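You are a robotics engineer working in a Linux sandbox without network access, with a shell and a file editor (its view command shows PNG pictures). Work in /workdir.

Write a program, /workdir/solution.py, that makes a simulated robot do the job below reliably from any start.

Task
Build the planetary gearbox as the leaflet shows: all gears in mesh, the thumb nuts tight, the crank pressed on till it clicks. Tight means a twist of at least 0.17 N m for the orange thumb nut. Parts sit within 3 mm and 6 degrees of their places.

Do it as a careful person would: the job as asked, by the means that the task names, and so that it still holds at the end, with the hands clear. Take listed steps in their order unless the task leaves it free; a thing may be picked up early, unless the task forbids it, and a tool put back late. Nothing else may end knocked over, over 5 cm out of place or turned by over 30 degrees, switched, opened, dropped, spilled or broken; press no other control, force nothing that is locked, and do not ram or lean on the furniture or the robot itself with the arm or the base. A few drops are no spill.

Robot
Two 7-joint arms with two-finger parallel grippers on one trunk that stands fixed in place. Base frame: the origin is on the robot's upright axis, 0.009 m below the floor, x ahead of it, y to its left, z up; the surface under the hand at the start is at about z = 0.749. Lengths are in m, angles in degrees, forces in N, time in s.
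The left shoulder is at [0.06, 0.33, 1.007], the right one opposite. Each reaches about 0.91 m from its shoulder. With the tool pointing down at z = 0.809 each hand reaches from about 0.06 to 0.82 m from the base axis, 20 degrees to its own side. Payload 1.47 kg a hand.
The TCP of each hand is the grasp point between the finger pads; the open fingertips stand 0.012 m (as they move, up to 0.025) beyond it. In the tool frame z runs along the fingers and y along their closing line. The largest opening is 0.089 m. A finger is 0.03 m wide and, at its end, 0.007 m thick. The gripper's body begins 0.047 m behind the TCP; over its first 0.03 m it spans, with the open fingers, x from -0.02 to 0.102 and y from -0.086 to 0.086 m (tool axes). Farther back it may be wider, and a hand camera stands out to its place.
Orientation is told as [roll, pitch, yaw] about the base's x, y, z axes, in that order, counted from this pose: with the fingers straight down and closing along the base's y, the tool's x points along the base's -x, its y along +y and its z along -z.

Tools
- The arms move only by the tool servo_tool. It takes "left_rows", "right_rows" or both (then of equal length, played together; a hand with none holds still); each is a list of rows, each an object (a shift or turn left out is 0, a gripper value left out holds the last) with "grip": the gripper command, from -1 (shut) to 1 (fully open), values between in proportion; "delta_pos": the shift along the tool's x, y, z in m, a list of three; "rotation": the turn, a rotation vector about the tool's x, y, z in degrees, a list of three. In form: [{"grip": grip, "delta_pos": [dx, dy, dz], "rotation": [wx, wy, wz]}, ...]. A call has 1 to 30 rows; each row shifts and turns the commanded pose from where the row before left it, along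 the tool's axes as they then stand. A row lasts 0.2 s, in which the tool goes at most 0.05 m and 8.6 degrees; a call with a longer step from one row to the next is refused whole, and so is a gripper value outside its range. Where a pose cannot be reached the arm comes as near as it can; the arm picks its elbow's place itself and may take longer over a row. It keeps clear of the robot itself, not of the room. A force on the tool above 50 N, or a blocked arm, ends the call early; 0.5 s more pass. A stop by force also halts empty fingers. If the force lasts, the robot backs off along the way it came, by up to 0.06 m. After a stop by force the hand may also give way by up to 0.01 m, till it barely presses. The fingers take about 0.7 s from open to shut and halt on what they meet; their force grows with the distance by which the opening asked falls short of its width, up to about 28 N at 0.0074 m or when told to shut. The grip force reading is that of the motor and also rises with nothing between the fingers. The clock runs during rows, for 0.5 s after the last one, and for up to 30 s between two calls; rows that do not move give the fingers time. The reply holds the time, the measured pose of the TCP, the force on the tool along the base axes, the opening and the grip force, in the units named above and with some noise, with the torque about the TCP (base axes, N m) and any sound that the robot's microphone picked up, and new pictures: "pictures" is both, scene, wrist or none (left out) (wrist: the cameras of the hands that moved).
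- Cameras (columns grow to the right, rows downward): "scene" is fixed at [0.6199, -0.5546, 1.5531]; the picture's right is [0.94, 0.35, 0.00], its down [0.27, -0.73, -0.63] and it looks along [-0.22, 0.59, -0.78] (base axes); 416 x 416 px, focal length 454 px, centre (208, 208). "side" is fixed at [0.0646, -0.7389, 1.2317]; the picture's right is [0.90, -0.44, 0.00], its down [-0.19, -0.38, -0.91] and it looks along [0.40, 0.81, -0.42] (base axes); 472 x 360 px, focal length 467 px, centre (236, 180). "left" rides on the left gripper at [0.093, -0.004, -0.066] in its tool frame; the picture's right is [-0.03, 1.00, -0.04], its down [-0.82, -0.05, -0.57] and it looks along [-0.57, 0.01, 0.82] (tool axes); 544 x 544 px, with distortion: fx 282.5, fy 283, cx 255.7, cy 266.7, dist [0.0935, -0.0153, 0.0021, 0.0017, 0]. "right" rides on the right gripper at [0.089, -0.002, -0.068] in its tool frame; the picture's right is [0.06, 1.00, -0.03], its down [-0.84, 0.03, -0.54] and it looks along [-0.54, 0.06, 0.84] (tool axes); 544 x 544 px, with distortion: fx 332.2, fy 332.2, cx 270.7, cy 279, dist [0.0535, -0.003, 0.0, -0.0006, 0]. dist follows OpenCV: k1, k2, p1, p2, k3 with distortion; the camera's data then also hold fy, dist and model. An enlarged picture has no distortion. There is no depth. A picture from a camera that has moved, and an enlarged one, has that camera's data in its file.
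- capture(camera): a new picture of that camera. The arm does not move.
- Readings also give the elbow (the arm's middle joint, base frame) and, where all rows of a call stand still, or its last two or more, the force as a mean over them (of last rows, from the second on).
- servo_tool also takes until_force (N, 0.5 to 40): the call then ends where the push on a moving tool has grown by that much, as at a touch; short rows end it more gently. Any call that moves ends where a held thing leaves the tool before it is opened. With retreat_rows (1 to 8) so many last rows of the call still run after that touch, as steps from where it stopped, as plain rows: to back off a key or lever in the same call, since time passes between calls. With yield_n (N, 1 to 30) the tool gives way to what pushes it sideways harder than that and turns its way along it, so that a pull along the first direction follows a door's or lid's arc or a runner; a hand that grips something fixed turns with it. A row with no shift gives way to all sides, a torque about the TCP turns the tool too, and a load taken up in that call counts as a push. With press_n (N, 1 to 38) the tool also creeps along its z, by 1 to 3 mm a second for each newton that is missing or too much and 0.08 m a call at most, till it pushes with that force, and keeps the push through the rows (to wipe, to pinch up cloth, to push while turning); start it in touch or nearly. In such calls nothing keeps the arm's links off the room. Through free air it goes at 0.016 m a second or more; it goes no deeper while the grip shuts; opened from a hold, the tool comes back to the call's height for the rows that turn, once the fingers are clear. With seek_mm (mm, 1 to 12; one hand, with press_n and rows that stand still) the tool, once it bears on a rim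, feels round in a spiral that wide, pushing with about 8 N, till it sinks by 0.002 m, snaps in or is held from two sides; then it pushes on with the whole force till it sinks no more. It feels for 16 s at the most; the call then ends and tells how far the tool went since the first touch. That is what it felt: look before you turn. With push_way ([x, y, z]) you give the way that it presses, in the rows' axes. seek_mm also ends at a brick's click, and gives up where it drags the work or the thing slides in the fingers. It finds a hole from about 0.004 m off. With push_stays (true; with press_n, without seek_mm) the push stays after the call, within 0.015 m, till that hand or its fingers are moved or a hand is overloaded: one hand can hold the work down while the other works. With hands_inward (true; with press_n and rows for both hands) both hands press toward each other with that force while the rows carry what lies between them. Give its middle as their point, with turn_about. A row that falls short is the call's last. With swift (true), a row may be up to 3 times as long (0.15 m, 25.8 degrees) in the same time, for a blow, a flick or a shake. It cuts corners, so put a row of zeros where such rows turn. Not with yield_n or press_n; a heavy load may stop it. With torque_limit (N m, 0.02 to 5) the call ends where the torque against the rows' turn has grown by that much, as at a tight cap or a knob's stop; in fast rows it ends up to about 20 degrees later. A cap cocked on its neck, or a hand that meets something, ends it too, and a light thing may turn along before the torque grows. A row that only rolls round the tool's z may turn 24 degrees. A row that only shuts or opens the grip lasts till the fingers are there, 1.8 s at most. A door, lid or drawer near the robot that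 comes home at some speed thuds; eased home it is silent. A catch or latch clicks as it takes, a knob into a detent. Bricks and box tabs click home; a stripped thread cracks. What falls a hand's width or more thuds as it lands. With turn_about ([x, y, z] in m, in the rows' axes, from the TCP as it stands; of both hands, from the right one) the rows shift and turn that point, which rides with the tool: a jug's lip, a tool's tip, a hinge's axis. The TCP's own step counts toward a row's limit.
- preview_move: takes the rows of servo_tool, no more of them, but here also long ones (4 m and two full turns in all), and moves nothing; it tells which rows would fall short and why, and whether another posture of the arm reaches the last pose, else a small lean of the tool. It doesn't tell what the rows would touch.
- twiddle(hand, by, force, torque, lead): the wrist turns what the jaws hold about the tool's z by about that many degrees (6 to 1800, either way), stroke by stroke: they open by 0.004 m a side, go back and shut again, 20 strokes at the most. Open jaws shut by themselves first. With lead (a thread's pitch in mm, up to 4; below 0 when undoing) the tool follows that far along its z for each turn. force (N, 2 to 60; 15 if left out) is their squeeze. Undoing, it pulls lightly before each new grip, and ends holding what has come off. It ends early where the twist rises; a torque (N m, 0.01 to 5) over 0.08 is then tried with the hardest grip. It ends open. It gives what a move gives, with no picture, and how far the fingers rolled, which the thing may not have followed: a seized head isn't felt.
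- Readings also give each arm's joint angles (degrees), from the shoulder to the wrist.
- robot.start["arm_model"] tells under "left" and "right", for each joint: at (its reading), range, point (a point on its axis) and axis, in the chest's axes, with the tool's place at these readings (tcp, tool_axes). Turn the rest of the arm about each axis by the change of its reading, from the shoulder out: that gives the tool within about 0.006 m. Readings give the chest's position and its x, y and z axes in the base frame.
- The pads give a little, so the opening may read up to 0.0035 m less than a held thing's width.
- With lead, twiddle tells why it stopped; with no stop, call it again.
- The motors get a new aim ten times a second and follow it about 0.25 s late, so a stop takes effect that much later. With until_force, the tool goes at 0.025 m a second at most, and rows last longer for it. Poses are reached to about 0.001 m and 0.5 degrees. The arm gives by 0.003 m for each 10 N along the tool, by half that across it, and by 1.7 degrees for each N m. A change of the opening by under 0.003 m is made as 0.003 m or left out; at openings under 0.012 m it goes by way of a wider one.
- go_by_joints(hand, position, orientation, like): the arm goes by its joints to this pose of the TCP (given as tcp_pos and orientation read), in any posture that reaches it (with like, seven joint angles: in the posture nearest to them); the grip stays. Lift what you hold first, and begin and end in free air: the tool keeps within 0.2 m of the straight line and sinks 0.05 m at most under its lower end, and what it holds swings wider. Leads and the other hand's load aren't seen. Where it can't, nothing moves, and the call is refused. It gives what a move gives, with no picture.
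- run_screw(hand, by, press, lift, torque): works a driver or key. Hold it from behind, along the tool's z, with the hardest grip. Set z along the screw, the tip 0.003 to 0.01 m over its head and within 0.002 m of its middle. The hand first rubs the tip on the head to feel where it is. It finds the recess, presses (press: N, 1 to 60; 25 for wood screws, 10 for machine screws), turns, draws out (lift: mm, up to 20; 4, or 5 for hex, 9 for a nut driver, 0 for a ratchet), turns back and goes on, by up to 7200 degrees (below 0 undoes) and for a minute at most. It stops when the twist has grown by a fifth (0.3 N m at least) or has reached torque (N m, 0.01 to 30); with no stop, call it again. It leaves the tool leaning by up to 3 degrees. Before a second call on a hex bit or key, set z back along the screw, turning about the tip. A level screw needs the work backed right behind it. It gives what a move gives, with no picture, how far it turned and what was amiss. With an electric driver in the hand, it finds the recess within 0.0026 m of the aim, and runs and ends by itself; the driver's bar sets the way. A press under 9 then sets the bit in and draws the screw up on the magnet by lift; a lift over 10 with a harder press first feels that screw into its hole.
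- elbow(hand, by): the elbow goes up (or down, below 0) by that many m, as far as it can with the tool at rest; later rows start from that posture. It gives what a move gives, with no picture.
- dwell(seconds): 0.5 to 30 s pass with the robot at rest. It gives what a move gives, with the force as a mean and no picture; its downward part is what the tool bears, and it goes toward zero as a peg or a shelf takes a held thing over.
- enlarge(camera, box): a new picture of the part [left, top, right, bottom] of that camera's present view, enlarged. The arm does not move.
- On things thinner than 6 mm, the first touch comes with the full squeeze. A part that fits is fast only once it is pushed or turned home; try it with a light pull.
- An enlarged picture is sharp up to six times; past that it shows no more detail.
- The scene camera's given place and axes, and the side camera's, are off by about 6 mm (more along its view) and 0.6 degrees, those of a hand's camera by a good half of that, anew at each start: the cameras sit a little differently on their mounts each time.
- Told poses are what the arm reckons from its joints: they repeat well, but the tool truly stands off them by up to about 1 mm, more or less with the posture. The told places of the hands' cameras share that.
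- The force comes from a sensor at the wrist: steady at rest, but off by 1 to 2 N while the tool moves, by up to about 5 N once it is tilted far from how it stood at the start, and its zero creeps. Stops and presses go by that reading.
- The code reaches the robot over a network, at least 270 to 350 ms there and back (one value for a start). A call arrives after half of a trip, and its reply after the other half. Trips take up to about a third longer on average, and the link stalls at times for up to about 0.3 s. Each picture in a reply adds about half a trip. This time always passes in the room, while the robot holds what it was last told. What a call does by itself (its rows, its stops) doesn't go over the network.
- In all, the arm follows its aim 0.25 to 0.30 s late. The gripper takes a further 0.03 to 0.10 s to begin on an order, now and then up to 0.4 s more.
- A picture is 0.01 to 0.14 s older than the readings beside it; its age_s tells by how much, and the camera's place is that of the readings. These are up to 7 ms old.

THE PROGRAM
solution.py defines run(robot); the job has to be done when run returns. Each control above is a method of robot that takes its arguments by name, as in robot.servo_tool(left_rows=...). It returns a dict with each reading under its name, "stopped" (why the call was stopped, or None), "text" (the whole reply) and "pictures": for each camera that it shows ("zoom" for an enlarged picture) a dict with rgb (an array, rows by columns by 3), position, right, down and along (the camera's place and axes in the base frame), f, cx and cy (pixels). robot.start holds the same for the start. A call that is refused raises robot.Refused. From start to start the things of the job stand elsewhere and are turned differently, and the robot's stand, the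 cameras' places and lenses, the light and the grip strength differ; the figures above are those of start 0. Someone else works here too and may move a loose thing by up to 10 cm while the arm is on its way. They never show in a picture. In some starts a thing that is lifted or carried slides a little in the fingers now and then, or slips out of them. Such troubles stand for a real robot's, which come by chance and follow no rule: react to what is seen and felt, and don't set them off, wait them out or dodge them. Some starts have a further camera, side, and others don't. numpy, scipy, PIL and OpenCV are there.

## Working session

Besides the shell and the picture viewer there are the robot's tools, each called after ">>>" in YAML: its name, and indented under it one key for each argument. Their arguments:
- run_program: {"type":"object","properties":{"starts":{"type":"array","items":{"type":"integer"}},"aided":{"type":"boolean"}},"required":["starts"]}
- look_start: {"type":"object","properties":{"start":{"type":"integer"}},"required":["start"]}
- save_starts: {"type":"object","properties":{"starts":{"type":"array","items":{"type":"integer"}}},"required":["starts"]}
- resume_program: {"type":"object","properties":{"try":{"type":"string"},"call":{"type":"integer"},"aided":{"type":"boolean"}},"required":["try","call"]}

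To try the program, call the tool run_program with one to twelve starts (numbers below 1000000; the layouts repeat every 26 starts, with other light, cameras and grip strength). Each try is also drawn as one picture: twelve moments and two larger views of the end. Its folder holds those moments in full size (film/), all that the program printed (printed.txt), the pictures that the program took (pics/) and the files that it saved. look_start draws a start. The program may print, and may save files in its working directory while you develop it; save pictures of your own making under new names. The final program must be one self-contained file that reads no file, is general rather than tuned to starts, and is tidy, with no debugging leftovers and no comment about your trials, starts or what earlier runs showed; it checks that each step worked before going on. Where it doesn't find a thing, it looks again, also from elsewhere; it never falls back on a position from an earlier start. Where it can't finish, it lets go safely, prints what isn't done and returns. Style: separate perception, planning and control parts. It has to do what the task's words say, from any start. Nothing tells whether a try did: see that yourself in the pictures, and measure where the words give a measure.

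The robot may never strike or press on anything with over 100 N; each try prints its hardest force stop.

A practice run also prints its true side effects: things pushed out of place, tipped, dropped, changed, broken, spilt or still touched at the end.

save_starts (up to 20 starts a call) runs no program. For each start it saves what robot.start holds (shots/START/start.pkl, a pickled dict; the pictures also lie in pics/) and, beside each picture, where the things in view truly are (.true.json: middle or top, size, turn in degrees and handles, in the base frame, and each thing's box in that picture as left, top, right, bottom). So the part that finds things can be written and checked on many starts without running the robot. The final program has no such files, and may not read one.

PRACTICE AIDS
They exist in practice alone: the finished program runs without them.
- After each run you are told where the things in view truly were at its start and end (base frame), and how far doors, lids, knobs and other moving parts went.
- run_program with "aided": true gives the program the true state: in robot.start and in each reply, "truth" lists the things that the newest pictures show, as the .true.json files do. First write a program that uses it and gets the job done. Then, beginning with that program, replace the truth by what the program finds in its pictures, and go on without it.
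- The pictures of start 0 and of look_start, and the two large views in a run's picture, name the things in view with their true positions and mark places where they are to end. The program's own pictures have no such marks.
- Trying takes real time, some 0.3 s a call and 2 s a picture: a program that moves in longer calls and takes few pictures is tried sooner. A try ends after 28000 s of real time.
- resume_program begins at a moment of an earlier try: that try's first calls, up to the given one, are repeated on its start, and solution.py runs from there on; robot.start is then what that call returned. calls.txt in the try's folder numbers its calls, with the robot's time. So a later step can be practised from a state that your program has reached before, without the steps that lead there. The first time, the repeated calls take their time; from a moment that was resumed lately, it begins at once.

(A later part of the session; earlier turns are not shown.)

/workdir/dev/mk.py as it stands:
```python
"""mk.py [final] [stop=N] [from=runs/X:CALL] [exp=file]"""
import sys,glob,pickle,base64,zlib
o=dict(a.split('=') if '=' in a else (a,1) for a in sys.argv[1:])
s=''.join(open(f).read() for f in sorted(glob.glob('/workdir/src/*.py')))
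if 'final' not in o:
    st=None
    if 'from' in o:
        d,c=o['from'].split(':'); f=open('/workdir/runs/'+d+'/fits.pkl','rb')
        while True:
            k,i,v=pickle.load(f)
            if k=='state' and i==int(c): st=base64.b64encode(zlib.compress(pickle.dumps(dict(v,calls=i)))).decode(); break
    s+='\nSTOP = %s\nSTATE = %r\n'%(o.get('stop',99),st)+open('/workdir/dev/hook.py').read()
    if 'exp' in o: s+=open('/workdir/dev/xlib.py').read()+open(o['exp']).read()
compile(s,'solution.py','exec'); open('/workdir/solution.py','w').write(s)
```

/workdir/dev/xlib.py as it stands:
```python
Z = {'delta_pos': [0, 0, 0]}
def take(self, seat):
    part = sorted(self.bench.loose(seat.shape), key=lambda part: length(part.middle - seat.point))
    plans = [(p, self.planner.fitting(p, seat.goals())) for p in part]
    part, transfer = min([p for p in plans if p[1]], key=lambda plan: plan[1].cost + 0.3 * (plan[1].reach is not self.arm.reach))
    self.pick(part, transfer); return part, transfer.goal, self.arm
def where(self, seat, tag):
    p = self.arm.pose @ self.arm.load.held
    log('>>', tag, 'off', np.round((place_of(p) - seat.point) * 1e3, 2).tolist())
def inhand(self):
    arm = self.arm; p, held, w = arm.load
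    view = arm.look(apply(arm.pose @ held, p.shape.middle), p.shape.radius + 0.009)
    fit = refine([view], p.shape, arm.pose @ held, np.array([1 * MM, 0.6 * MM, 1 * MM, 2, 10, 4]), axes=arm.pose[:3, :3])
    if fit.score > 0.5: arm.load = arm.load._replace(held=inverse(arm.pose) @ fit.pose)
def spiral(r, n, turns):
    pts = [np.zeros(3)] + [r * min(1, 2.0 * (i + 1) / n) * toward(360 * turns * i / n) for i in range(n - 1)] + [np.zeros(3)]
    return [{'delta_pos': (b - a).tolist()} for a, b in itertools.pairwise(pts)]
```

```bash
cd /workdir && cat src/80_job.py
```

```text
# ----------------------------------------------------------------------------------------------------------------
# The job: building
# ----------------------------------------------------------------------------------------------------------------

ATTEMPTS = 9
PRESS_FORCE = 39
PRESS_GAP = {BEARING: 11.5 * MM, CRANK: 0.0}  # the fingertips straddle a bearing's pin
THREAD_PITCH = 1 * MM
SNUG, TIGHT, TIGHT_ENOUGH = 0.1, 0.25, 0.21  # twists in N m; the job asks for 0.17


class Builder(Scout):
    def __init__(self, robot):
        super().__init__(robot)
        self.seat = None

    def pick(self, part, transfer, refuge):
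        arm = self.call(transfer.reach)
        self.find_part(part, part.pose @ transfer.grasp.tool)
        arm.open_to(transfer.opening)
        tool = part.pose @ transfer.grasp.tool
        self.go(raised(tool, part.cloud[:, 2].max() - tool[2, 3] + 0.04))
        if arm.lower(tool, 4, step=5 * MM) or arm.height < tool[2, 3] + 1.5 * MM:
            arm.shut()
        if abs(arm.gap - transfer.grasp.width) > 2.5 * MM:
            arm.open_to(transfer.opening)
            arm.back_off(raised(arm.aim, 0.015))
            self.bench.lose(part, part.middle)
            self.fail(tool, f'the {part.shape.name} is not between the fingers as planned')
        held = shift(place_of(inverse(arm.pose) @ tool) * [1, 0, 1]) @ inverse(transfer.grasp.tool)
        arm.load = Load(part, held, arm.gap, refuge)
        if self.bench.is_astray(part):
            self.lift_out(part)
        else:
            self.find_load(AS_GRASPED)

    def lift_out(self, part):
        """Draws a part gently up out of the gearbox, and lets go of it if it is caught there."""
        arm = self.arm
        clear = raised(arm.aim, max(self.bench.table + 0.095 - part.bottom, 0.01))
        for _ in range(4):
            if arm.move(clear, step=4 * MM, until_force=3):
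                return
            if length(arm.force) > 6:
                break
            clear = shift(1 * MM * arm.force * [1, 1, 0]) @ clear
        self.let_go()
        self.bench.lose(part, part.middle)
        self.fail(clear, f'the {part.shape.name} is caught in the gearbox')

    def let_go(self, spare=LETTING_GO):
        arm = self.arm
        self.bench.put(arm.load.part, arm.pose @ arm.load.held)
        arm.open_to(arm.load.width + spare)

    def set_down(self):
        """Puts what the hand holds on the bench. A part that is set down askew settles on its foot."""
        arm = self.arm
        part, held, _, goal = arm.load
        tool = goal @ inverse(held)
        self.go(raised(tool, 0.03))
        arm.lower(raised(tool, -0.5 * MM), 3, step=2.5 * MM)
        settles = 5 < tilt_of(goal) < 45
        self.let_go(2.5 * LETTING_GO if settles else LETTING_GO)
        if tilt_of(goal) < 45:
            part.pose = level([*place_of(part.pose)[:2], self.bench.table], yaw_of(part.pose))
        self.bench.lay_down(part)
        if settles:
            arm.back_off(arm.aim @ shift(-0.03 * UP))

    def shift_part(self, part, transfer):
        self.pick(part, transfer, transfer.goal)
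        self.set_down()

    def shift_any(self, parts, destination, reserved=NOWHERE):
        """Sets the first of the parts that can be got at down where it is handier. Tells whether there was one."""
        for part in parts:
            transfer = self.planner.handier(part, destination, reserved)
            if transfer:
                self.shift_part(part, transfer)
                return True
        return False

    def free_hand(self):
        """After a setback: sets down what the hand still holds, and looks for whatever has gone missing."""
        arm = self.arm
        if arm.holding:
            self.set_down()
        elif arm.load:
            self.bench.lose(arm.load.part, place_of(arm.pose @ arm.load.held))
            arm.load = None
        for _ in range(2 * bool(self.bench.last_seen)):
            self.search()

    def draw_base_near(self):
        """Moves the base if the arms can't work over all its studs."""
        base, planner = self.bench.base, self.planner
        for _ in range(ATTEMPTS):
            goal = planner.nearer_base()
            if goal is None:
                return
            ground = apply(goal, BASE.cloud)
            blocking = planner.in_the_way(ground, base)
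            if not self.shift_any(blocking, place_of(goal), ground):
                transfer = planner.fitting(base, [goal]) or planner.fitting(base, [goal], LEANING)
                if transfer and not blocking:
                    self.shift_part(base, transfer)
                return

    def rake(self, ring, haul):
        """Lays the ring gear round a part, draws it along and puts the ring gear back."""
        part, spot, clear = haul.part, haul.part.middle, haul.part.shape.height + 0.02
        self.pick(ring, haul.transfer, ring.pose)
        arm, tool = self.arm, haul.transfer.goal @ haul.transfer.grasp.tool
        self.go(raised(tool, clear))
        self.check_place(arm.look(spot, part.shape.radius + 12 * MM), part)
        tool = shift((part.middle - spot) * [1, 1, 0]) @ tool
        arm.move(raised(tool, clear - 0.01))
        arm.lower(tool, 3, step=2.5 * MM)
        arm.move(shift(haul.pull) @ arm.aim, step=5 * MM, until_force=8)
        eased = shift(-0.012 * unit(haul.pull)) @ arm.aim
        arm.move(eased, raised(eased, clear), step=8 * MM)
        part.pose = shift((place_of(eased) - place_of(tool)) * [1, 1, 0]) @ part.pose
        self.check_place(arm.look(part.middle, part.shape.radius + 25 * MM), part)
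        self.set_down()

    def gather(self):
        """Rakes in the parts that no arm can reach, while the ring gear is still free to do that with."""
        bench, planner, fixed = self.bench, self.planner, [self.bench.base]
        for _ in range(2 * ATTEMPTS):
            far = [part for part in bench.loose() if part.shape.footprint < 0.04 and not planner.can_reach(part)]
            hauls = [haul for ring in bench.loose(RING) if far for haul in planner.hauls(far, ring, fixed + far)]
            if not hauls:
                return
            haul = min(hauls, key=lambda haul: haul.transfer.cost)
            if not haul.blocking:
                self.rake(bench.loose(RING)[0], haul)
            elif not self.shift_any(haul.blocking, self.seat.point, haul.ground):
                fixed += haul.blocking

    def take_out(self, strays):
        """Takes a fallen part out of the gearbox; where it can't be got at, the last part built in has to go first."""
        built = self.bench.built
        if not self.shift_any(strays, self.seat.point):
            if not built or built[-1].shape in (BEARING, NUT):
                self.bench.parts.remove(strays[0])
                raise Setback(f'the {strays[0].shape.name} can not be got out of the gearbox')
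            built.pop().host = None
            self.seat = next_seat(self.bench)

    def fetch(self, seat):
        """Picks up a part for a seat, after standing it upright, bringing it nearer or making room round it where
        that is needed."""
        bench, planner = self.bench, self.planner
        for _ in range(5):
            parts = sorted(bench.loose(seat.shape), key=lambda part: length(part.middle - seat.point))
            plans = [(part, transfer) for part in parts if (transfer := planner.fitting(part, seat.goals()))]
            if plans:
                part, transfer = min(plans, key=lambda plan: plan[1].cost - 0.3 * (plan[1].reach is self.arm.reach))
                self.pick(part, transfer, part.pose)
                return part, transfer
            beside = [other for part in parts for other in bench.near(part.middle, part.shape.radius + 0.02, part)]
            if not self.shift_any(parts + [other for other in beside if other in bench.loose()], seat.point):
                break
        raise Setback(f'no {seat.shape.name} can be got at')

    def insert(self, seat, yaw):
        """Takes the held part over its seat, and eases it down till it is home or has to be pressed or screwed."""
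        arm = self.arm
        self.go(level(seat.at_height(seat.hover), yaw) @ inverse(arm.load.held))
        self.find_load()
        self.find_gears()
        hover = level(seat.at_height(seat.hover), seat.yaw_near(yaw)) @ inverse(arm.load.held)
        if length(place_of(hover) - place_of(arm.aim)) > 8 * MM:
            self.go(hover)
            self.find_load()
        if seat.shape.footprint < 0.06:
            self.find_pin(seat)
        start, deepest, best_aim = seat.entry + 4 * MM, np.inf, np.eye(4)
        for nudge in seat.nudges(arm.load.held):
            if tilt_of(arm.load.held) < 174:
                break
            first, *lead, last = (pose @ best_aim @ nudge @ inverse(arm.load.held)
                                  for pose in seat.way_in(seat.yaw_near(yaw), start))
            arm.move(raised(first, max(0.0, arm.height - first[2, 3] - 5 * MM)), first, step=5 * MM, until_force=5)
            if all(arm.lower(pose) for pose in lead):
                arm.sink(last)
            height = seat.release + arm.height - last[2, 3]
            if seat.release - 2.8 * MM < height < seat.catch + 1.5 * MM:
                self.let_go()
                return
            if not seat.catch < height < seat.entry + 4 * MM:
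                break
            if height < deepest - 0.6 * MM:
                deepest, best_aim = height, best_aim @ nudge
            start = height + 2.5 * MM
            arm.move(raised(arm.aim, 2.5 * MM))
            self.find_load()
        arm.back_off(raised(arm.aim, max(0.0, hover[2, 3] - arm.height)))
        self.fail(raised(hover, seat.release - seat.hover), f'the {seat.shape.name} does not go in')

    def press_home(self, part, seat, tool):
        """Presses a part down its pin with the fingertips; in the grip it would slip and cock. The fingers come to
        their gap by opening, or they would take the load for a grasp and squeeze."""
        arm, gap = self.arm, PRESS_GAP[part.shape]
        reach_down = HOLDS[part.shape][0].high * MM + fingertip(gap)
        touching = placed(tool, place_of(part.pose) + reach_down * UP)
        over = raised(touching, max(self.bench.table + seat.entry + fingertip(gap) - touching[2, 3], 0) + 4 * MM)
        home = seat.point[2] + reach_down
        arm.back_off(over)
        arm.send([grip_row(max(gap - 4 * MM, 0)), grip_row(gap)])
        if not arm.lower(raised(over, home - over[2, 3] - 3 * MM), step=1.5 * MM):
            arm.press(PRESS_FORCE)
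            seat.is_fast |= arm.clicked or part.shape is not CRANK
        part.pose = raised(part.pose, seat.point[2] + max(arm.height - home, 0) - part.pose[2, 3])
        arm.back_off(raised(over, arm.height + 12 * MM - over[2, 3]), gap=gap + 4 * MM)

    def screw_on(self, nut, seat, tool):
        """Turns a nut down stroke by stroke, and tightens it where it gets snug. Tells whether it is tight."""
        arm, gap = self.arm, (HOLDS[NUT][0].width + 9) * MM
        back, onward = self.planner.swing_room(arm.reach, tool, gap, nut)
        stroke, way = max(onward - back, NUT.period), nut.pose[2, 3] - seat.point[2]
        angle = descent = 0
        arm.lower(tool, 4, step=5 * MM)
        for _ in range(0, 12 * 360, stroke):
            start = raised(tool, -min(descent, way))
            arm.roll(start @ turn(z=angle), back - angle, gap=gap)
            free = arm.roll(raised(start, -1.2 * THREAD_PITCH) @ turn(z=back), stroke, gap=0.0,
                            torque_limit=SNUG if descent > way - 2 * THREAD_PITCH else 1.5 * SNUG)
            turned_by = (yaw_of(start @ turn(z=back)) - yaw_of(arm.pose) + 15) % 360 - 15
            angle, descent = back + turned_by, descent + THREAD_PITCH * turned_by / 360
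            if not free:
                run_up = NUT.period * min(3, round(turned_by / NUT.period))
                arm.roll(arm.aim, -run_up, gap=gap)
                if self.tighten():
                    return True
                angle = back + (yaw_of(start @ turn(z=back)) - yaw_of(arm.pose) + 30) % 360 - 30
        arm.open_to(gap)
        return False

    def tighten(self):
        """Turns a nut on in small steps, as long as the twist keeps growing, and tells whether it got tight. Before
        the whole gearbox begins to turn along, the hand bears down on it."""
        arm = self.arm
        gap, slack, twists = arm.gap, arm.twist, [0.0] * 4
        arm.shut()
        for step in range(24):
            arm.follow([raised(arm.aim, -3 * MM * (step == 13)) @ turn(z=3)])
            twists = twists[1:] + [arm.twist - slack]
            if np.mean(twists) > TIGHT or (step > 10 and np.mean(twists) < SNUG / 2):
                break
        arm.open_to(gap)
        return np.mean(twists) - (arm.twist - slack) / 2 > TIGHT_ENOUGH

    def fasten(self, part, seat, resumed):
        """Presses or screws home a part that sits on its pin, and notes whether it was felt or heard to get there."""
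        yaw, grasp = yaw_of(nearest_alike(part.shape, part.pose, seat.transfer.goal)), seat.transfer.grasp
        tool = level(place_of(part.pose), yaw) @ grasp.tool
        if resumed:
            self.call(seat.transfer.reach).open_to(grasp.width + LETTING_GO)
            self.go(raised(tool, 0.035))
        if part.shape is NUT:
            seat.is_fast = self.screw_on(part, seat, tool)
            part.pose = self.arm.pose @ inverse(grasp.tool)
        else:
            self.press_home(part, seat, tool)

    def place(self, seat, part):
        """One attempt to fill a seat, or to finish with the part that an earlier attempt has left in it."""
        resumed = part is not None
        if not resumed:
            part, seat.transfer = self.fetch(seat)
            seat.is_fast = seat.catch == seat.height
            self.insert(seat, yaw_of(seat.transfer.goal))
        if seat.catch > seat.height:
            self.fasten(part, seat, resumed)
        self.inspect(part)
        seat.checks += 1
        if part.shape is NUT or not seat.holds(part):
            self.find_gears()
        if not (seat.is_fast and seat.holds(part)):
            raise Setback(f'the {part.shape.name} is not home')
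        self.bench.settle(part, seat)
        self.seat = next_seat(self.bench)

    def advance(self):
        """Fills the next seat, unless something has to be taken out of the gearbox first."""
        bench, seat = self.bench, self.seat
        if not bench.loose(seat.shape):
            self.search_all_over(tumbled=False)
            self.search()
        occupant = seat.occupant() if seat.transfer else None
        strays = [part for part in bench.loose() if part is not occupant and bench.is_astray(part)]
        if strays:
            self.take_out(sorted(strays, key=lambda part: -part.bottom))
        else:
            self.place(seat, occupant)

    def persist(self, step):
        """Does a step, and after each setback frees the hand and does it anew."""
        for attempts_left in reversed(range(ATTEMPTS)):
            try:
                self.free_hand()
                return step()
            except Setback:
                if not attempts_left:
                    raise

    def build(self):
        self.seat = next_seat(self.bench)
        self.persist(self.draw_base_near)
        self.persist(self.gather)
        for _ in range(4 * sum(KIT.values())):
            self.persist(self.advance)
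            if self.seat is None:
                return
        raise Setback('parts keep falling into the gearbox')

    def withdraw(self):
        """Sets down what the hand holds and takes it clear of the bench."""
        if self.arm.holding:
            self.persist(self.free_hand)
        self.arm.load = None
        self.park(self.arm)


def run(robot):
    builder = Builder(robot)
    try:
        builder.survey()
        builder.build()
        print('The gearbox is built.')
    except (Setback, robot.Refused) as reason:
        print(f'Stopped, because {reason}. Not built in: {builder.bench.left_over()}.')
    try:
        builder.withdraw()
    except (Setback, robot.Refused) as reason:
        print(f'The hand may not be clear, because {reason}.')
```

```bash
cd /workdir && python3 dev/mk.py && wc -l solution.py
```

```text
2416 solution.py
```

>>> run_program:
  starts: [204,205,207,211]

```text
start 204: the program ran to its end; ended at 1398 s after 796 calls; force stops 0; side effects: none; picture: runs/055_start204/film.png
truly, at the start (base frame, m): gearbox base middle [0.551, 0.061, 0.776], turned -99.0 degrees; red bearing middle [0.384, 0.107, 0.742], turned 170.0 degrees; red bearing middle [0.445, 0.351, 0.742], turned -137.0 degrees; red bearing middle [0.469, -0.081, 0.742], turned 165.0 degrees; red bearing middle [0.358, -0.346, 0.742], turned -137.0 degrees; red bearing middle [0.372, 0.045, 0.742], turned 84.0 degrees; planet carrier middle [0.6, 0.208, 0.748], turned -97.0 degrees; ring gear middle [0.475, 0.242, 0.75], turned -79.0 degrees; planet gear middle [0.601, 0.299, 0.751], turned -103.0 degrees; planet gear middle [0.664, -0.069, 0.751], turned -87.0 degrees; planet gear middle [0.662, 0.305, 0.751], turned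 -143.0 degrees; sun gear middle [0.713, -0.148, 0.766], turned 10.0 degrees; three-armed bridge middle [0.584, -0.208, 0.743], turned -101.0 degrees; white spacer middle [0.334, 0.174, 0.747], turned 37.0 degrees; white spacer middle [0.597, 0.372, 0.747], turned 44.0 degrees; white spacer middle [0.397, -0.089, 0.747], turned -107.0 degrees
truly, at the end (base frame, m): gearbox base middle [0.55, 0.064, 0.776], turned -104.0 degrees; red bearing middle [0.585, 0.054, 0.766], turned 169.0 degrees; red bearing middle [0.55, 0.064, 0.756], turned 162.0 degrees; red bearing middle [0.55, 0.064, 0.802], turned -131.0 degrees; red bearing middle [0.524, 0.039, 0.766], turned 68.0 degrees; planet carrier middle [0.544, 0.058, 0.763], turned -137.0 degrees; ring gear middle [0.559, 0.063, 0.764], turned -104.0 degrees; planet gear middle [0.585, 0.054, 0.776], turned -99.0 degrees; planet gear middle [0.524, 0.039, 0.776], turned -101.0 degrees; planet gear middle [0.542, 0.099, 0.776], turned -162.0 degrees; sun gear middle [0.55, 0.064, 0.79], turned -8.0 degrees; three-armed bridge middle [0.567, 0.06, 0.799], turned -104.0 degrees; white spacer middle [0.501, 0.014, 0.785], turned 27.0 degrees; white spacer middle [0.619, 0.047, 0.785], turned -118.0 degrees; orange thumb nut middle [0.501, 0.013, 0.81], turned -40.0 degrees; orange thumb nut middle [0.619, 0.047, 0.81], turned -33.0 degrees
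The gearbox is built.

start 205: the program ran to its end; ended at 1435 s after 791 calls; force stops 0; side effects: none; picture: runs/055_start205/film.png
truly, at the start (base frame, m): gearbox base middle [0.55, 0.148, 0.78], turned -105.0 degrees; red bearing middle [0.509, 0.026, 0.746], turned -27.0 degrees; red bearing middle [0.402, 0.139, 0.746], turned 33.0 degrees; red bearing middle [0.413, -0.007, 0.746], turned 164.0 degrees; red bearing middle [0.68, -0.078, 0.746], turned -138.0 degrees; red bearing middle [0.396, 0.243, 0.746], turned 39.0 degrees; planet carrier middle [0.641, 0.35, 0.752], turned -162.0 degrees; ring gear middle [0.503, 0.388, 0.755], turned -67.0 degrees; planet gear middle [0.679, -0.16, 0.755], turned -98.0 degrees; planet gear middle [0.464, 0.037, 0.755], turned -123.0 degrees; planet gear middle [0.631, 0.459, 0.755], turned 156.0 degrees; sun gear middle [0.775, -0.083, 0.771], turned -76.0 degrees; three-armed bridge middle [0.545, -0.07, 0.747], turned -85.0 degrees; white spacer middle [0.74, -0.176, 0.752], turned -16.0 degrees; white spacer middle [0.448, 0.485, 0.752], turned -35.0 degrees; white spacer middle [0.676, 0.261, 0.752], turned 93.0 degrees
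truly, at the end (base frame, m): gearbox base middle [0.549, 0.148, 0.78], turned -109.0 degrees; red bearing middle [0.582, 0.136, 0.77], turned -28.0 degrees; red bearing middle [0.542, 0.183, 0.77], turned 30.0 degrees; red bearing middle [0.549, 0.148, 0.76], turned 164.0 degrees; red bearing middle [0.548, 0.148, 0.806], turned -140.0 degrees; red bearing middle [0.522, 0.124, 0.77], turned 35.0 degrees; planet carrier middle [0.542, 0.142, 0.767], turned -139.0 degrees; ring gear middle [0.556, 0.145, 0.769], turned -109.0 degrees; planet gear middle [0.582, 0.136, 0.78], turned -108.0 degrees; planet gear middle [0.521, 0.124, 0.78], turned -140.0 degrees; planet gear middle [0.542, 0.183, 0.78], turned 163.0 degrees; sun gear middle [0.549, 0.148, 0.794], turned -64.0 degrees; three-armed bridge middle [0.565, 0.142, 0.803], turned -109.0 degrees; white spacer middle [0.616, 0.125, 0.79], turned -21.0 degrees; white spacer middle [0.495, 0.102, 0.79], turned 91.0 degrees; orange thumb nut middle [0.495, 0.102, 0.814], turned -129.0 degrees
The gearbox is built.

start 207: the program ran to its end; ended at 1314 s after 770 calls; force stops 0; side effects: none; picture: runs/055_start207/film.png
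truly, at the start (base frame, m): gearbox base middle [0.554, -0.041, 0.779], turned -92.0 degrees; red bearing middle [0.33, 0.046, 0.745], turned -69.0 degrees; red bearing middle [0.482, 0.084, 0.745], turned -103.0 degrees; red bearing middle [0.408, -0.084, 0.745], turned 156.0 degrees; red bearing middle [0.412, -0.382, 0.745], turned -84.0 degrees; red bearing middle [0.723, -0.056, 0.745], turned 24.0 degrees; planet carrier middle [0.616, 0.118, 0.751], turned -54.0 degrees; ring gear middle [0.461, 0.169, 0.754], turned -87.0 degrees; planet gear middle [0.615, 0.294, 0.754], turned 123.0 degrees; planet gear middle [0.435, 0.051, 0.754], turned 0.0 degrees; planet gear middle [0.494, -0.419, 0.754], turned -80.0 degrees; sun gear middle [0.724, -0.003, 0.77], turned 151.0 degrees; three-armed bridge middle [0.564, -0.275, 0.747], turned -88.0 degrees; white spacer middle [0.366, -0.09, 0.751], turned -135.0 degrees; white spacer middle [0.408, -0.228, 0.751], turned 120.0 degrees; white spacer middle [0.375, -0.331, 0.751], turned 139.0 degrees
truly, at the end (base frame, m): gearbox base middle [0.553, -0.041, 0.779], turned -94.0 degrees; red bearing middle [0.553, -0.041, 0.759], turned -70.0 degrees; red bearing middle [0.543, -0.007, 0.769], turned -96.0 degrees; red bearing middle [0.528, -0.067, 0.769], turned 177.0 degrees; red bearing middle [0.588, -0.05, 0.769], turned -82.0 degrees; red bearing middle [0.552, -0.041, 0.805], turned 27.0 degrees; planet carrier middle [0.562, -0.043, 0.766], turned -14.0 degrees; ring gear middle [0.562, -0.041, 0.768], turned -94.0 degrees; planet gear middle [0.543, -0.006, 0.78], turned 131.0 degrees; planet gear middle [0.528, -0.067, 0.78], turned 14.0 degrees; planet gear middle [0.588, -0.049, 0.78], turned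 -76.0 degrees; sun gear middle [0.552, -0.041, 0.794], turned 155.0 degrees; three-armed bridge middle [0.57, -0.042, 0.802], turned -94.0 degrees; white spacer middle [0.522, 0.023, 0.789], turned -134.0 degrees; white spacer middle [0.624, -0.046, 0.789], turned 114.0 degrees; white spacer middle [0.512, -0.1, 0.789], turned 132.0 degrees
The gearbox is built.

start 211: the program ran to its end; ended at 2761 s after 1452 calls; force stops 0; side effects: none; picture: runs/055_start211/film.png
truly, at the start (base frame, m): gearbox base middle [0.475, -0.028, 0.78], turned 79.0 degrees; red bearing middle [0.33, -0.247, 0.746], turned 168.0 degrees; red bearing middle [0.305, 0.147, 0.746], turned 165.0 degrees; red bearing middle [0.291, 0.022, 0.746], turned -43.0 degrees; red bearing middle [0.321, 0.259, 0.746], turned -131.0 degrees; red bearing middle [0.397, -0.34, 0.746], turned 166.0 degrees; planet carrier middle [0.597, 0.12, 0.752], turned 68.0 degrees; ring gear middle [0.442, 0.184, 0.754], turned 0.0 degrees; planet gear middle [0.733, 0.246, 0.755], turned -75.0 degrees; planet gear middle [0.486, 0.345, 0.755], turned -136.0 degrees; planet gear middle [0.614, -0.25, 0.755], turned 58.0 degrees; sun gear middle [0.553, -0.229, 0.77], turned -82.0 degrees; three-armed bridge middle [0.429, -0.2, 0.747], turned -97.0 degrees; white spacer middle [0.24, -0.261, 0.751], turned -96.0 degrees; white spacer middle [0.646, 0.264, 0.751], turned 16.0 degrees; white spacer middle [0.437, -0.32, 0.751], turned -4.0 degrees
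truly, at the end (base frame, m): gearbox base middle [0.474, -0.028, 0.78], turned 76.0 degrees; red bearing middle [0.44, -0.017, 0.77], turned 163.0 degrees; red bearing middle [0.501, -0.003, 0.77], turned 158.0 degrees; red bearing middle [0.483, -0.063, 0.77], turned -52.0 degrees; red bearing middle [0.474, -0.027, 0.806], turned -126.0 degrees; red bearing middle [0.474, -0.028, 0.76], turned 170.0 degrees; planet carrier middle [0.481, -0.021, 0.766], turned 43.0 degrees; ring gear middle [0.481, -0.022, 0.768], turned -43.0 degrees; planet gear middle [0.44, -0.017, 0.78], turned -94.0 degrees; planet gear middle [0.5, -0.003, 0.78], turned -126.0 degrees; planet gear middle [0.483, -0.063, 0.78], turned 56.0 degrees; sun gear middle [0.474, -0.027, 0.794], turned -72.0 degrees; three-armed bridge middle [0.486, -0.014, 0.803], turned -44.0 degrees; white spacer middle [0.494, -0.096, 0.789], turned -103.0 degrees; white spacer middle [0.405, -0.011, 0.789], turned 17.0 degrees; white spacer middle [0.523, 0.024, 0.789], turned -13.0 degrees
Stopped, because an arm stopped on its way up. Not built in: 1 x crank.
The hand may not be clear, because an arm stopped on its way up.
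```

```bash
cd /workdir && cp final_054.py solution.py; dev/D 055 200 | cut -c1-220 | head -70; dev/T 055 | cut -c1-150
```

```text
start204 seated 19 796/1398 wall 2673 relays 2 | 
start205 seated 19 791/1435 wall 2601 relays 4 | 420[10]:spacer is not between fingers as planned
start207 seated 19 770/1313 wall 2691 relays 3 | 
start211 seated 18 1452/2761 wall 4450 relays 3 | 469[7]:planet gear has left fingers; 873[18]:crank has left fingers; 1043[18]:no crank can be got at; 1125[18]:no crank can be got at; 1209[18]:no crank can be got at; 12
start204 622 strokes 9 stops 1 0 11 11 18 13 19 24 27 29 30 0
start204 674 strokes 17 stops 2 2 10 12 15 18 17 16 18 23 26 26 24 -1
start204 730 strokes 25 stops 3 2 11 6 17 16 22 20 25 26 23 30 -2
start205 617 strokes 8 stops 1 2 6 14 18 17 23 24 28 30 1
start205 673 strokes 16 stops 2 -1 10 18 19 16 15 13 27 28 30 36 1
start205 734 strokes 24 stops 3 5 4 18 21 21 17 20 20 29 36 26 2
start207 611 strokes 8 stops 1 3 13 14 14 18 18 13 24 27 22 29 0
start207 664 strokes 16 stops 2 9 12 15 15 21 22 27 27 28 36 2
start207 713 strokes 24 stops 3 4 15 10 14 21 21 26 25 28 33 2
start211 721 strokes 8 stops 1 -8 12 14 16 13 21 17 23 27 -1
start211 772 strokes 16 stops 2 -2 5 12 19 19 18 26 27 29 28 1
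start211 823 strokes 24 stops 3 9 16 13 20 21 24 26 21 27 26 33 31 1
```

View /workdir/runs/055_start211/film.png

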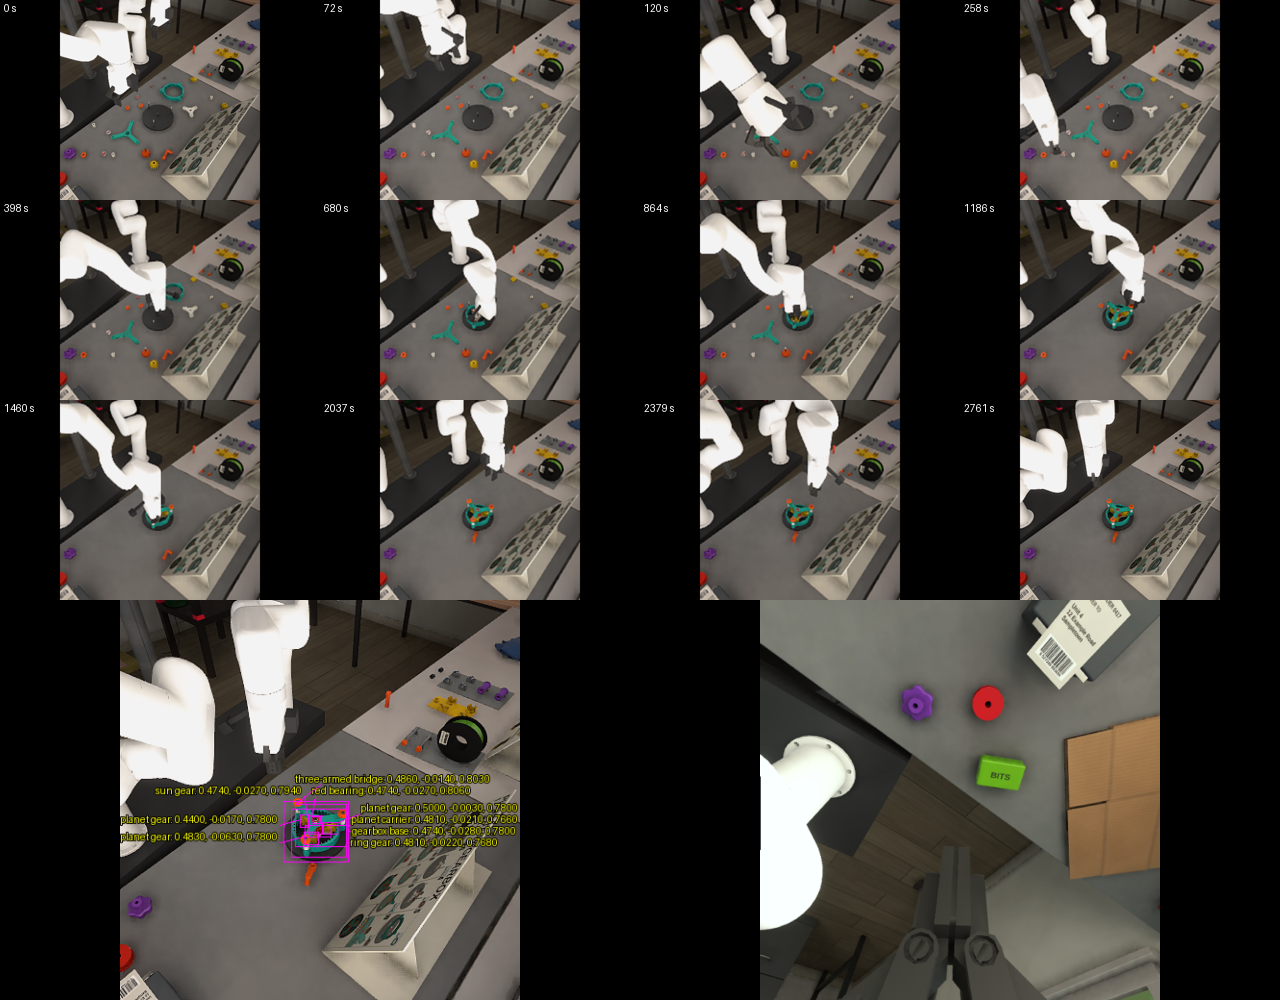

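```bash
cd /workdir && W=200 dev/L 055_211 868 1050 "SETBACK|SEARCH|CONFIRM|PLACE|FETCH|PICK|SHIFT|left the tool|TAKE_OUT|UNWIND" | head -60; echo; W=200 dev/L 055_211 868 1050 "fit.*crank.*s0\.[6-9]" | head -30
```

```text
873 r 9 [531. -167.9 133.] [-0.2 0.2 97.9] F [0.2 -0.1 -0.6] g0.0 @5: the held thing left the tool
873 SETBACK the crank has left the fingers
873 SEARCH
873 SEARCH_GEARBOX
894 SEARCH_ALL_OVER
916 SEARCH
916 SEARCH_GEARBOX
941 SEARCH_ALL_OVER
963 SEARCH_ALL_OVER
998 SEARCH
998 SEARCH_GEARBOX
1020 SEARCH_ALL_OVER
1043 PLACE seat:crank[473.7 -26.6 70.1] None
1043 FETCH seat:crank[473.7 -26.6 70.1]
1043 SHIFT_ANY [] [0.5 -0. 0.8]
1043 SETBACK no crank can be got at
1043 SEARCH_ALL_OVER

872 fit crank (555.6 -228.7 0.3 y102.7 t0.2) d [-0. 0.1 0.2] dy1.2 s0.90
```

```bash
cd /workdir && grep -n "SETBACK" runs/055_start211/log.txt | cut -c1-120; n=$(grep -n "arm stopped on its way up" runs/055_start211/log.txt | head -1 | cut -d: -f1); head -n $((n+8)) runs/055_start211/log.txt | grep -v " fit " | tail -26 | cut -c1-420
```

```text
701:469/736 SETBACK the planet gear has left the fingers
1430:873/1571 SETBACK the crank has left the fingers
1807:1043/1936 SETBACK no crank can be got at
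1986:1125/2107 SETBACK no crank can be got at
2170:1209/2270 SETBACK no crank can be got at
2341:1294/2445 SETBACK no crank can be got at
2519:1375/2607 SETBACK no crank can be got at
2680:1443/2750 SETBACK an arm stopped on its way up
2685:1446/2754 SETBACK an arm stopped on its way up
2690:1449/2758 SETBACK an arm stopped on its way up
2696:1452/2761 SETBACK an arm stopped on its way up
1413/2670      servo l 29  [632.3 286.8 377.9] [-16.1  37.  154.2] F [ 1.3 -0.8 -0.9] T0.06 gap33.3 J -70 -24 66 116 35 36 -40
1414/2672      servo l 3  [660.5 330.  377.8] [   0.3   39.9 -179.6] F [ 1.3 -0.7 -0.6] T0.05 gap33.3 J -84 -18 77 111 34 36 -22
1415/2674      go_by l 0 {'position': [0.75, 0.3301, 1.1500000000000001], 'orientation': [0.0, 40.00000000000001, 180.0], 'like': [0, 20, 0, 85, 0, 35, 0]} [750.3 330.2 408. ] [  0.1  39.9 180. ] F [ 1.3 -0.3 -0.7] T0.01 gap33.3 J -5 14 6 87 -2 39 1
1416/2681      servo l 26  [427.2 -26.7 215.4] [ 0.1 -0.2 -0.7] F [ 1.5  0.1 -0.2] T0.00 gap33.3 J 15 10 32 108 -6 64 -132
1418/2685      servo l 13  [474.2 -74.2 215.5] [ 0.2 -0.2 89.4] F [ 2.  -0.1 -0.2] T0.00 gap33.3 J 28 23 20 90 -8 69 -41
1420/2689      servo l 14  [521.3 -19.9 215.9] [   0.     0.  -170.6] F [ 2.   0.3 -0.1] T0.00 gap33.3 J 33 22 5 90 -2 68 48
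1422/2692      servo l 10  [472.2 -43.1 221.2] [   0.    20.2 -100.6] F [1.5 0.  0.2] T0.09 gap33.3 J 53 27 -5 81 -14 85 130
1423/2692 FIND_GEARBOX
1424/2692 LOOK_ROUND [ 0.5 -0.   0.7] 0.1500 ((110, 0), (0, 0), (0, 20), (-110, 0))
1425/2725      servo l 4  [505.8  53.7 251.6] [   0.2   -0.1 -110.8] F [ 1.5 -0.1  0.3] T0.00 gap33.3 J 38 9 -7 101 1 69 100
1429/2732      servo l 15  [540.9 -84.4 252. ] [  0.    0.  139.2] F [ 2.4 -0.3  0. ] T0.00 gap33.3 J 35 34 10 65 -6 81 3
1433/2736      servo l 3  [472.1 -24.7 266.1] [ -0.1  20.2 139.2] F [ 2.3  0.1 -0.7] T-0.08 gap33.3 J 30 -1 11 118 0 43 0
1437/2744      servo l 15  [399.2 -68.9 251.9] [ 0.1 -0.2 29.3] F [ 2.  -0.4  0.1] T0.01 gap33.3 J 32 10 20 101 -4 70 -98
1440/2744 SEARCH_ALL_OVER
1441/2747      servo l 26  [398.3 -68.5 262.4] [-0.8 -1.3 29.3] F [ 2.  -0.3 -0.2] T0.00 gap33.3 left hand out of reach, approached as far as the arm can: row 2 (row 2: the arm would meet the other arm; short by 0.021 m and 3.0 degrees) J 32 9 20 101 -4 70 -98
1442/2748      servo l 25  [398.5 -68.7 262.6] [-0.8 -1.3 29.3] F [ 2.2 -0.2  0.1] T0.00 gap33.3 left hand out of reach, approached as far as the arm can: row 2 (row 2: the arm would meet the other arm; short by 0.038 m and 6.0 degrees) J 32 9 20 101 -4 70 -98
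1443/2750      servo l 25  [398.5 -68.6 262.7] [-0.8 -1.3 29.3] F [ 2.2 -0.4 -0.1] T0.00 gap33.3 left hand out of reach, approached as far as the arm can: row 2 (row 2: the arm would meet the other arm; short by 0.038 m and 6.0 degrees) J 32 9 20 101 -4 70 -98
1443/2750 SETBACK an arm stopped on its way up
1443/2750 SEARCH_ALL_OVER
1444/2751      servo l 25  [398.5 -68.7 262.7] [-0.8 -1.3 29.3] F [ 2.  -0.3  0.2] T0.00 gap33.3 left hand out of reach, approached as far as the arm can: row 2 (row 2: the arm would meet the other arm; short by 0.038 m and 6.0 degrees) J 32 9 20 101 -4 70 -98
1445/2752      servo l 25  [398.5 -68.7 262.7] [-0.8 -1.3 29.3] F [ 2.  -0.4  0. ] T0.00 gap33.3 left hand out of reach, approached as far as the arm can: row 2 (row 2: the arm would meet the other arm; short by 0.038 m and 6.0 degrees) J 32 9 20 101 -4 70 -98
1446/2754      servo l 25  [398.5 -68.7 262.7] [-0.8 -1.3 29.3] F [ 2.2 -0.3  0.2] T0.00 gap33.3 left hand out of reach, approached as far as the arm can: row 2 (row 2: the arm would meet the other arm; short by 0.038 m and 6.0 degrees) J 32 9 20 101 -4 70 -98
1446/2754 SETBACK an arm stopped on its way up
1446/2754 SEARCH_ALL_OVER
1447/2755      servo l 25  [398.5 -68.7 262.6] [-0.8 -1.3 29.3] F [ 1.9 -0.3  0.1] T0.00 gap33.3 left hand out of reach, approached as far as the arm can: row 2 (row 2: the arm would meet the other arm; short by 0.038 m and 6.0 degrees) J 32 9 20 101 -4 70 -98
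1448/2756      servo l 25  [398.5 -68.7 262.7] [-0.8 -1.3 29.3] F [ 2.  -0.3 -0.1] T0.00 gap33.3 left hand out of reach, approached as far as the arm can: row 2 (row 2: the arm would meet the other arm; short by 0.038 m and 6.0 degrees) J 32 9 20 101 -4 70 -98
```

```bash
cd /workdir && cat src/75_scout.py
```

```text
# ----------------------------------------------------------------------------------------------------------------
# The job: finding things
# ----------------------------------------------------------------------------------------------------------------

# The scores from which a fit is believed: of a part that is expected, of a new one, and without a second look.
LIKELY, SURE, BEYOND_DOUBT = 0.45, 0.55, 0.72

# How far a held part may be from where it is thought to be: three shifts and three turns in the tool's axes.
AS_GRASPED = np.array([0.6 * MM, 0.6 * MM, 0.2 * MM, 0.3, 0.3, 4])
AS_CARRIED = np.array([0.2 * MM, 0.4 * MM, 1.5 * MM, 0.3, 2, 2])
AS_SLID = np.array([1.5 * MM, 1 * MM, 5 * MM, 1, 10, 6])

# Sets of turns and leans of the hand for looking round a spot; each search takes the next set.
SIDES = (((-110, 0), (0, 20), (0, 0), (110, 0)), ((-120, 0), (0, 0), (120, 0)),
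         ((-140, 0), (-50, 0), (50, 0), (140, 20)))


class Scout(Crew):
    def __init__(self, robot):
        super().__init__(robot)
        self.sides = itertools.cycle(SIDES)

    def stations(self):
        return [(arm, hand_pose([x, y * arm.outward, ALOFT], 180, lean)) for arm in self.arms
                for x, y, lean in ((0.4, 0.13, 20), (0.62, 0.13, 35), (0.62, 0.4, 35), (0.4, 0.4, 20))]

    def scan(self, view, tumbled, wanted=None):
        """Looks closely at each patch that may be a missing part, and takes note of the best fits.
        Gives all parts that fit well with their views, also those beyond the kit's number."""
        bench, found = self.bench, []
        plan = PlanView(view, bench.table)

        def is_in_the_open(patch):
            return bench.margin(patch.middle) > -0.3 and not (tumbled and bench.is_screened(view.eye, patch.middle))

        def fits_of(tint):
            for patch in plan.patches(tint, bench.parts):
                shapes = [shape for shape in bench.missing() if could_be(patch, shape)]
                if shapes and (wanted or is_in_the_open)(patch):
                    close = self.arm.look(patch.middle, 1.25 * patch.radius + 0.025)
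                    yield *identify(close, patch, shapes, bench.table, tumbled, bench.near(patch.middle, 0.1)), close

        for tint in (PLAIN, TEAL, YELLOW, RED, WHITE):
            fits = fits_of(tint) if any(shape.tint == tint for shape in bench.missing()) else ()
            for shape, fit, close in sorted(fits, key=lambda option: -option[1].score):
                part = Part(shape, fit.pose)
                if fit.score > SURE and close.frames(part.cloud).mean() > 0.6:
                    bench.add(part)
                    found.append((part, close))
        return found

    def confirm(self, part):
        """Takes note of a find if it is also seen well from close by, from two sides, as a picture of it is not."""
        with contextlib.suppress(Setback):
            views = list(self.look_round(part.middle, part.shape.radius + 18 * MM, ((-50, 0), (50, 0))))
            others, spread = self.neighbours(part), resting(4 * MM, 0 if part.upright else 5)
            guess = search(views[0], part.shape, all_turns(part.shape, part.pose), 12 * MM, others)[0].pose
            fit = refine(views, part.shape, guess, spread, others=others, radius=4 * MM)
            part.pose = fit.pose
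            if fit.score > SURE and self.bench.add(part):
                self.bench.lay_down(part)

    def sweep(self, tumbled):
        """Looks for the missing parts in all that the camera sees now."""
        for part, _ in self.scan(self.arm.look(), tumbled):
            if part in self.bench.parts:
                self.bench.parts.remove(part)
            if part.shape in self.bench.missing():
                self.confirm(part)

    def survey_from(self, pose, eyes):
        """Scans the part of the bench that is nearer to this station than to the others. Gives a view, the points
        that two views side by side have shown, and the parts found."""
        arm, bench, views = self.arm, self.bench, []
        for side in (-0.025, 0.025):
            self.go_aloft(arm, shift(side * (pose @ arm.mount)[:3, 0]) @ pose)
            arm.read_mount()
            views.append(arm.look())
        points, eye = stereo_points(*views), place_of(pose @ arm.mount)
        if bench.table is None:
            bench.table = commonest_height(points) - 5 * MM

        def is_near_and_low(patch):
            heights = points[length((points - patch.middle)[:, :2]) < patch.radius + 0.01, 2] - bench.table
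            return (length(eye - patch.middle) < length(eyes - patch.middle).min() + 0.03
                    and len(heights) > 5 and np.median(heights) < 0.04)

        return views[0], points, self.scan(views[1], False, is_near_and_low)

    def survey(self):
        """Finds the kit and the clutter, and how the cameras sit on the hands."""
        bench, stations, clouds, found = self.bench, self.stations(), [], []
        eyes = np.array([place_of(pose @ arm.mount) for arm, pose in stations])
        for arm in self.arms:
            self.park(arm)
        for arm, pose in stations:
            self.call(arm.reach)
            view, points, finds = self.survey_from(pose, eyes)
            clouds.append((arm, view, points))
            found += [(arm, part, close) for part, close in finds if part in bench.parts]
        if not bench.all(BEARING):
            raise Setback('the bearings are nowhere to be seen')
        bench.take_stock(np.vstack([points for _, _, points in clouds]))
        for arm in sorted(self.arms, key=lambda arm: arm is not self.arm):
            self.calibrate(self.call(arm.reach))
        self.call(self.arm.reach)
        for arm, part, view in found:
            view.camera = view.camera @ arm.mount_error
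            guess = raised(part.pose, bench.table - part.bottom)
            fit = locate(view, part.shape, [guess], 15 * MM, resting(0.1 * MM, 0 if part.upright else 5))
            part.pose = fit.pose if fit.score > SURE else guess
            bench.parts.remove(part)
            if fit.score < BEYOND_DOUBT:
                self.confirm(part)
            else:
                bench.add(part)
        self.search_all_over(tumbled=False)
        if not bench.all(BASE):
            raise Setback('the base is nowhere to be seen')
        bench.take_stock(np.vstack([apply(view.camera @ arm.mount_error @ inverse(view.camera), points)
                                    for arm, view, points in clouds]))

    def calibrate(self, arm):
        """Finds how the camera sits on the hand, and the bench's height, by looking at a bearing from all sides; where
        the arm gets round none, a nut will do."""
        bench, trips = self.bench, []
        work = (bench.all(BASE) + bench.parts)[0].middle
        for mark in sorted(bench.all(BEARING) + bench.all(NUT), key=lambda part: (
                part.shape is NUT, abs(arm.reach.distance(part.middle) - 0.52) + length(part.middle - work) / 3)):
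            tools = list(self.planner.round_trip(arm.reach, arm.mount, mark.middle, arm.boxes()))
            if len(tools) >= 6:
                trips.append((mark, tools))
        for (mark, tools), tolerance in zip(itertools.cycle(trips), (1.3, 1.5, 1.8, 2.2, 3, 3)):
            views, points = [], []
            for tool in tools:
                with contextlib.suppress(Setback):
                    self.go(tool)
                    arm.read_mount()
                    view = arm.look(mark.middle, 0.03)
                    fit = locate(view, mark.shape, [mark.pose], 16 * MM, resting(0.02))
                    if fit.score > SURE:
                        views.append(view)
                        points.append(place_of(fit.pose))
            if len(views) >= 6:
                error, place, scatter = calibrate(views, points)
                if scatter < tolerance:
                    arm.mount_error, arm.table = error, place[2]
                    return
        raise Setback('a camera could not be calibrated')

    def search_all_over(self, tumbled):
        """Looks for the missing parts from one station after the other."""
        for arm, pose in sorted(self.stations(), key=lambda station: station[0] is not self.arm):
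            if self.bench.missing():
                self.go_aloft(self.call(arm.reach), pose)
                self.sweep(tumbled)

    def look_round(self, spot, radius, sides):
        """Views of a ball from one side after the other, by the nearer arm, as long as a part is missing."""
        reach = min(self.planner.reaches, key=lambda reach: reach.distance(spot) - 0.1 * (reach is self.arm.reach))
        for yaw, lean in sides:
            if self.bench.missing():
                self.call(reach)
                yield self.go_to_look(spot, radius, hand_pose(0, reach.bearing(spot) + 180 + yaw, lean))

    def search_gearbox(self):
        """Looks for the missing parts on and in the gearbox."""
        bench = self.bench
        views = list(self.look_round(bench.base.middle, 0.115, next(self.sides)))
        self.find_gears()
        for shape in bench.missing():
            known = bench.near(bench.base.middle, 0.2)
            for point in likely_places(views, shape, known, bench.base):
                fit = fit_freely(views, shape, all_attitudes(shape, point), known)
                if fit.score > SURE and bench.add(Part(shape, right_way_up(shape, fit.pose))):
                    break

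    def search(self):
        """Looks for the missing parts: round where they were last seen or else round the gearbox, then all over."""
        bench = self.bench
        spots, bench.last_seen = bench.last_seen or [place_of(bench.base.pose)], []
        if bench.missing() and length(spots - place_of(bench.base.pose)).min() < BASE.footprint + 0.08:
            self.search_gearbox()
        for spot in spots:
            for _ in self.look_round(spot, 0.15, next(self.sides)[::-1]):
                self.sweep(tumbled=True)
        self.search_all_over(tumbled=True)

    def neighbours(self, part, *left_out):
        """What may hide a part: the things round it and what the hand holds."""
        load = self.arm.load
        held = [Part(load.part.shape, self.arm.pose @ load.held)] if load else []
        return held + [other for other in self.bench.near(part.middle, 0.1, part)
                       if other not in (load and load.part, *left_out)]

    def refit(self, view, part, radius, turns=False):
        """Moves a part to where a view shows it, if that is near where it was. Tells whether it is."""
        guesses = all_turns(part.shape, part.pose) if turns else [part.pose]
        fit = locate(view, part.shape, guesses, radius, resting(0.1 * MM, 0 if part.upright else 3),
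                     self.neighbours(part))
        if fit.score > LIKELY:
            moved = self.bench.base if part is self.bench.landmark else part
            self.bench.put(moved, nearest_alike(part.shape, fit.pose, part.pose) @ inverse(part.pose) @ moved.pose)
        return fit.score > LIKELY

    def check_place(self, view, part):
        """Measures a loose part in a view; if it is not seen near its place, it has to be looked for."""
        if not (self.refit(view, part, 8 * MM, tilt_of(part.pose) < 5) or self.refit(view, part, 15 * MM, True)):
            self.bench.lose(part, part.middle)
            raise Setback(f'the {part.shape.name} is not where it was')

    def find_part(self, part, like):
        """Measures a part from close by, before it is picked up."""
        view = self.go_to_look(part.middle, part.shape.radius + 12 * MM, like)
        if part is self.bench.base:
            self.find_gearbox()
        else:
            self.check_place(view, part)

    def find_gearbox(self):
        """Measures how the gearbox stands, from where the hand is or else from further off. Gives the view."""
        bench = self.bench
        view = self.arm.look(bench.base.middle, 0.105)
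        for yaw in (0, 90, -90, 90):
            if view.frames(bench.landmark.cloud).mean() < 0.6 or yaw:
                view = self.go_to_look(bench.base.middle, 0.105, self.arm.aim)
            if self.refit(view, bench.landmark, 15 * MM, True):
                return view
            self.refit(self.go_to_look(bench.base.middle, 0.16, turn(z=yaw) @ self.arm.aim), bench.landmark, 0.11, True)
        raise Setback('the gearbox is not where it was')

    def find_gears(self):
        """Measures how the gearbox stands and how its open gears are turned."""
        bench, view = self.bench, self.find_gearbox()
        if not bench.fitted(SUN):
            for part in bench.fitted(CARRIER) + bench.fitted(PLANET):
                self.refit(view, part, 4 * MM, True)

    def find_pin(self, seat):
        """Measures the pin of a seat from close by, where it can be seen."""
        guide = seat.guide
        view = self.arm.look(seat.at_height(seat.entry - 5 * MM), 0.022)
        fit = locate_nearby(view, guide, self.neighbours(guide, seat.host))
        if fit.score > SURE:
            self.bench.put(seat.host, shift(place_of(fit.pose) - place_of(guide.pose)) @ seat.host.pose)

    def find_load(self, spread=AS_CARRIED):
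        """Measures how the part sits in the fingers. Depth is poorly seen, so only a move across the view counts."""
        arm = self.arm
        shape, axes, expected = arm.load.part.shape, arm.pose[:3, :3], arm.pose @ arm.load.held
        view = arm.look(apply(expected, shape.middle), shape.radius + 10 * MM)
        others = self.bench.near(place_of(expected), 0.2, arm.load.part)
        fit = refine([view], shape, expected, spread, axes=axes, others=others, radius=2 * MM)
        if fit.score < 0.7:
            pivot = shift(apply(arm.pose, (fingertip(arm.gap) - 4 * MM) * UP))
            guesses = [raised(pivot @ turn(*angle * axes[:, 1]) @ inverse(pivot) @ expected, -drop * MM)
                       for angle, drop in itertools.product((-14, -7, 0, 7, 14), (0, 3, 6))]
            slid = max((refine([view], shape, rough.pose, AS_SLID, expected, axes, others)
                        for rough in search(view, shape, guesses, 6 * MM, others)[:3]), key=lambda fit: fit.score)
            fit = slid if slid.score > fit.score + 0.1 else fit
        if fit.score < LIKELY:
            raise Setback(f'the {shape.name} sits badly in the fingers')
        pose = nearest_alike(shape, fit.pose, expected)
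        if view.apparent_move(shape, expected, pose) > 0.25 * MM:
            arm.load = arm.load._replace(held=inverse(arm.pose) @ pose)

    def inspect(self, part):
        """Measures the place, height and tilt of a part that was just let go, from two sides at least."""
        arm, radius = self.arm, part.shape.radius + 10 * MM
        views = [arm.look(part.middle, radius)]
        for yaw in (0, 60, -120):
            views.append(self.go_to_look(part.middle, radius, turn(z=yaw) @ arm.aim))
            others, fits = self.neighbours(part), []
            for rise in (0, -2 * MM, 2 * MM):
                guesses = all_turns(part.shape, level(place_of(part.pose) + rise * UP, yaw_of(part.pose)))
                guess = search(views[-1], part.shape, guesses, (10 if yaw else 4) * MM, others)[0].pose
                fits.append(refine(views[-2:], part.shape, guess, resting(0.01, 3), others=others, radius=2 * MM))
            fit = max(fits, key=lambda fit: fit.score)
            if fit.score > LIKELY:
                part.pose = nearest_alike(part.shape, fit.pose, part.pose)
                return
        self.bench.lose(part, part.middle)
        raise Setback(f'the {part.shape.name} is not where it was put')
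```

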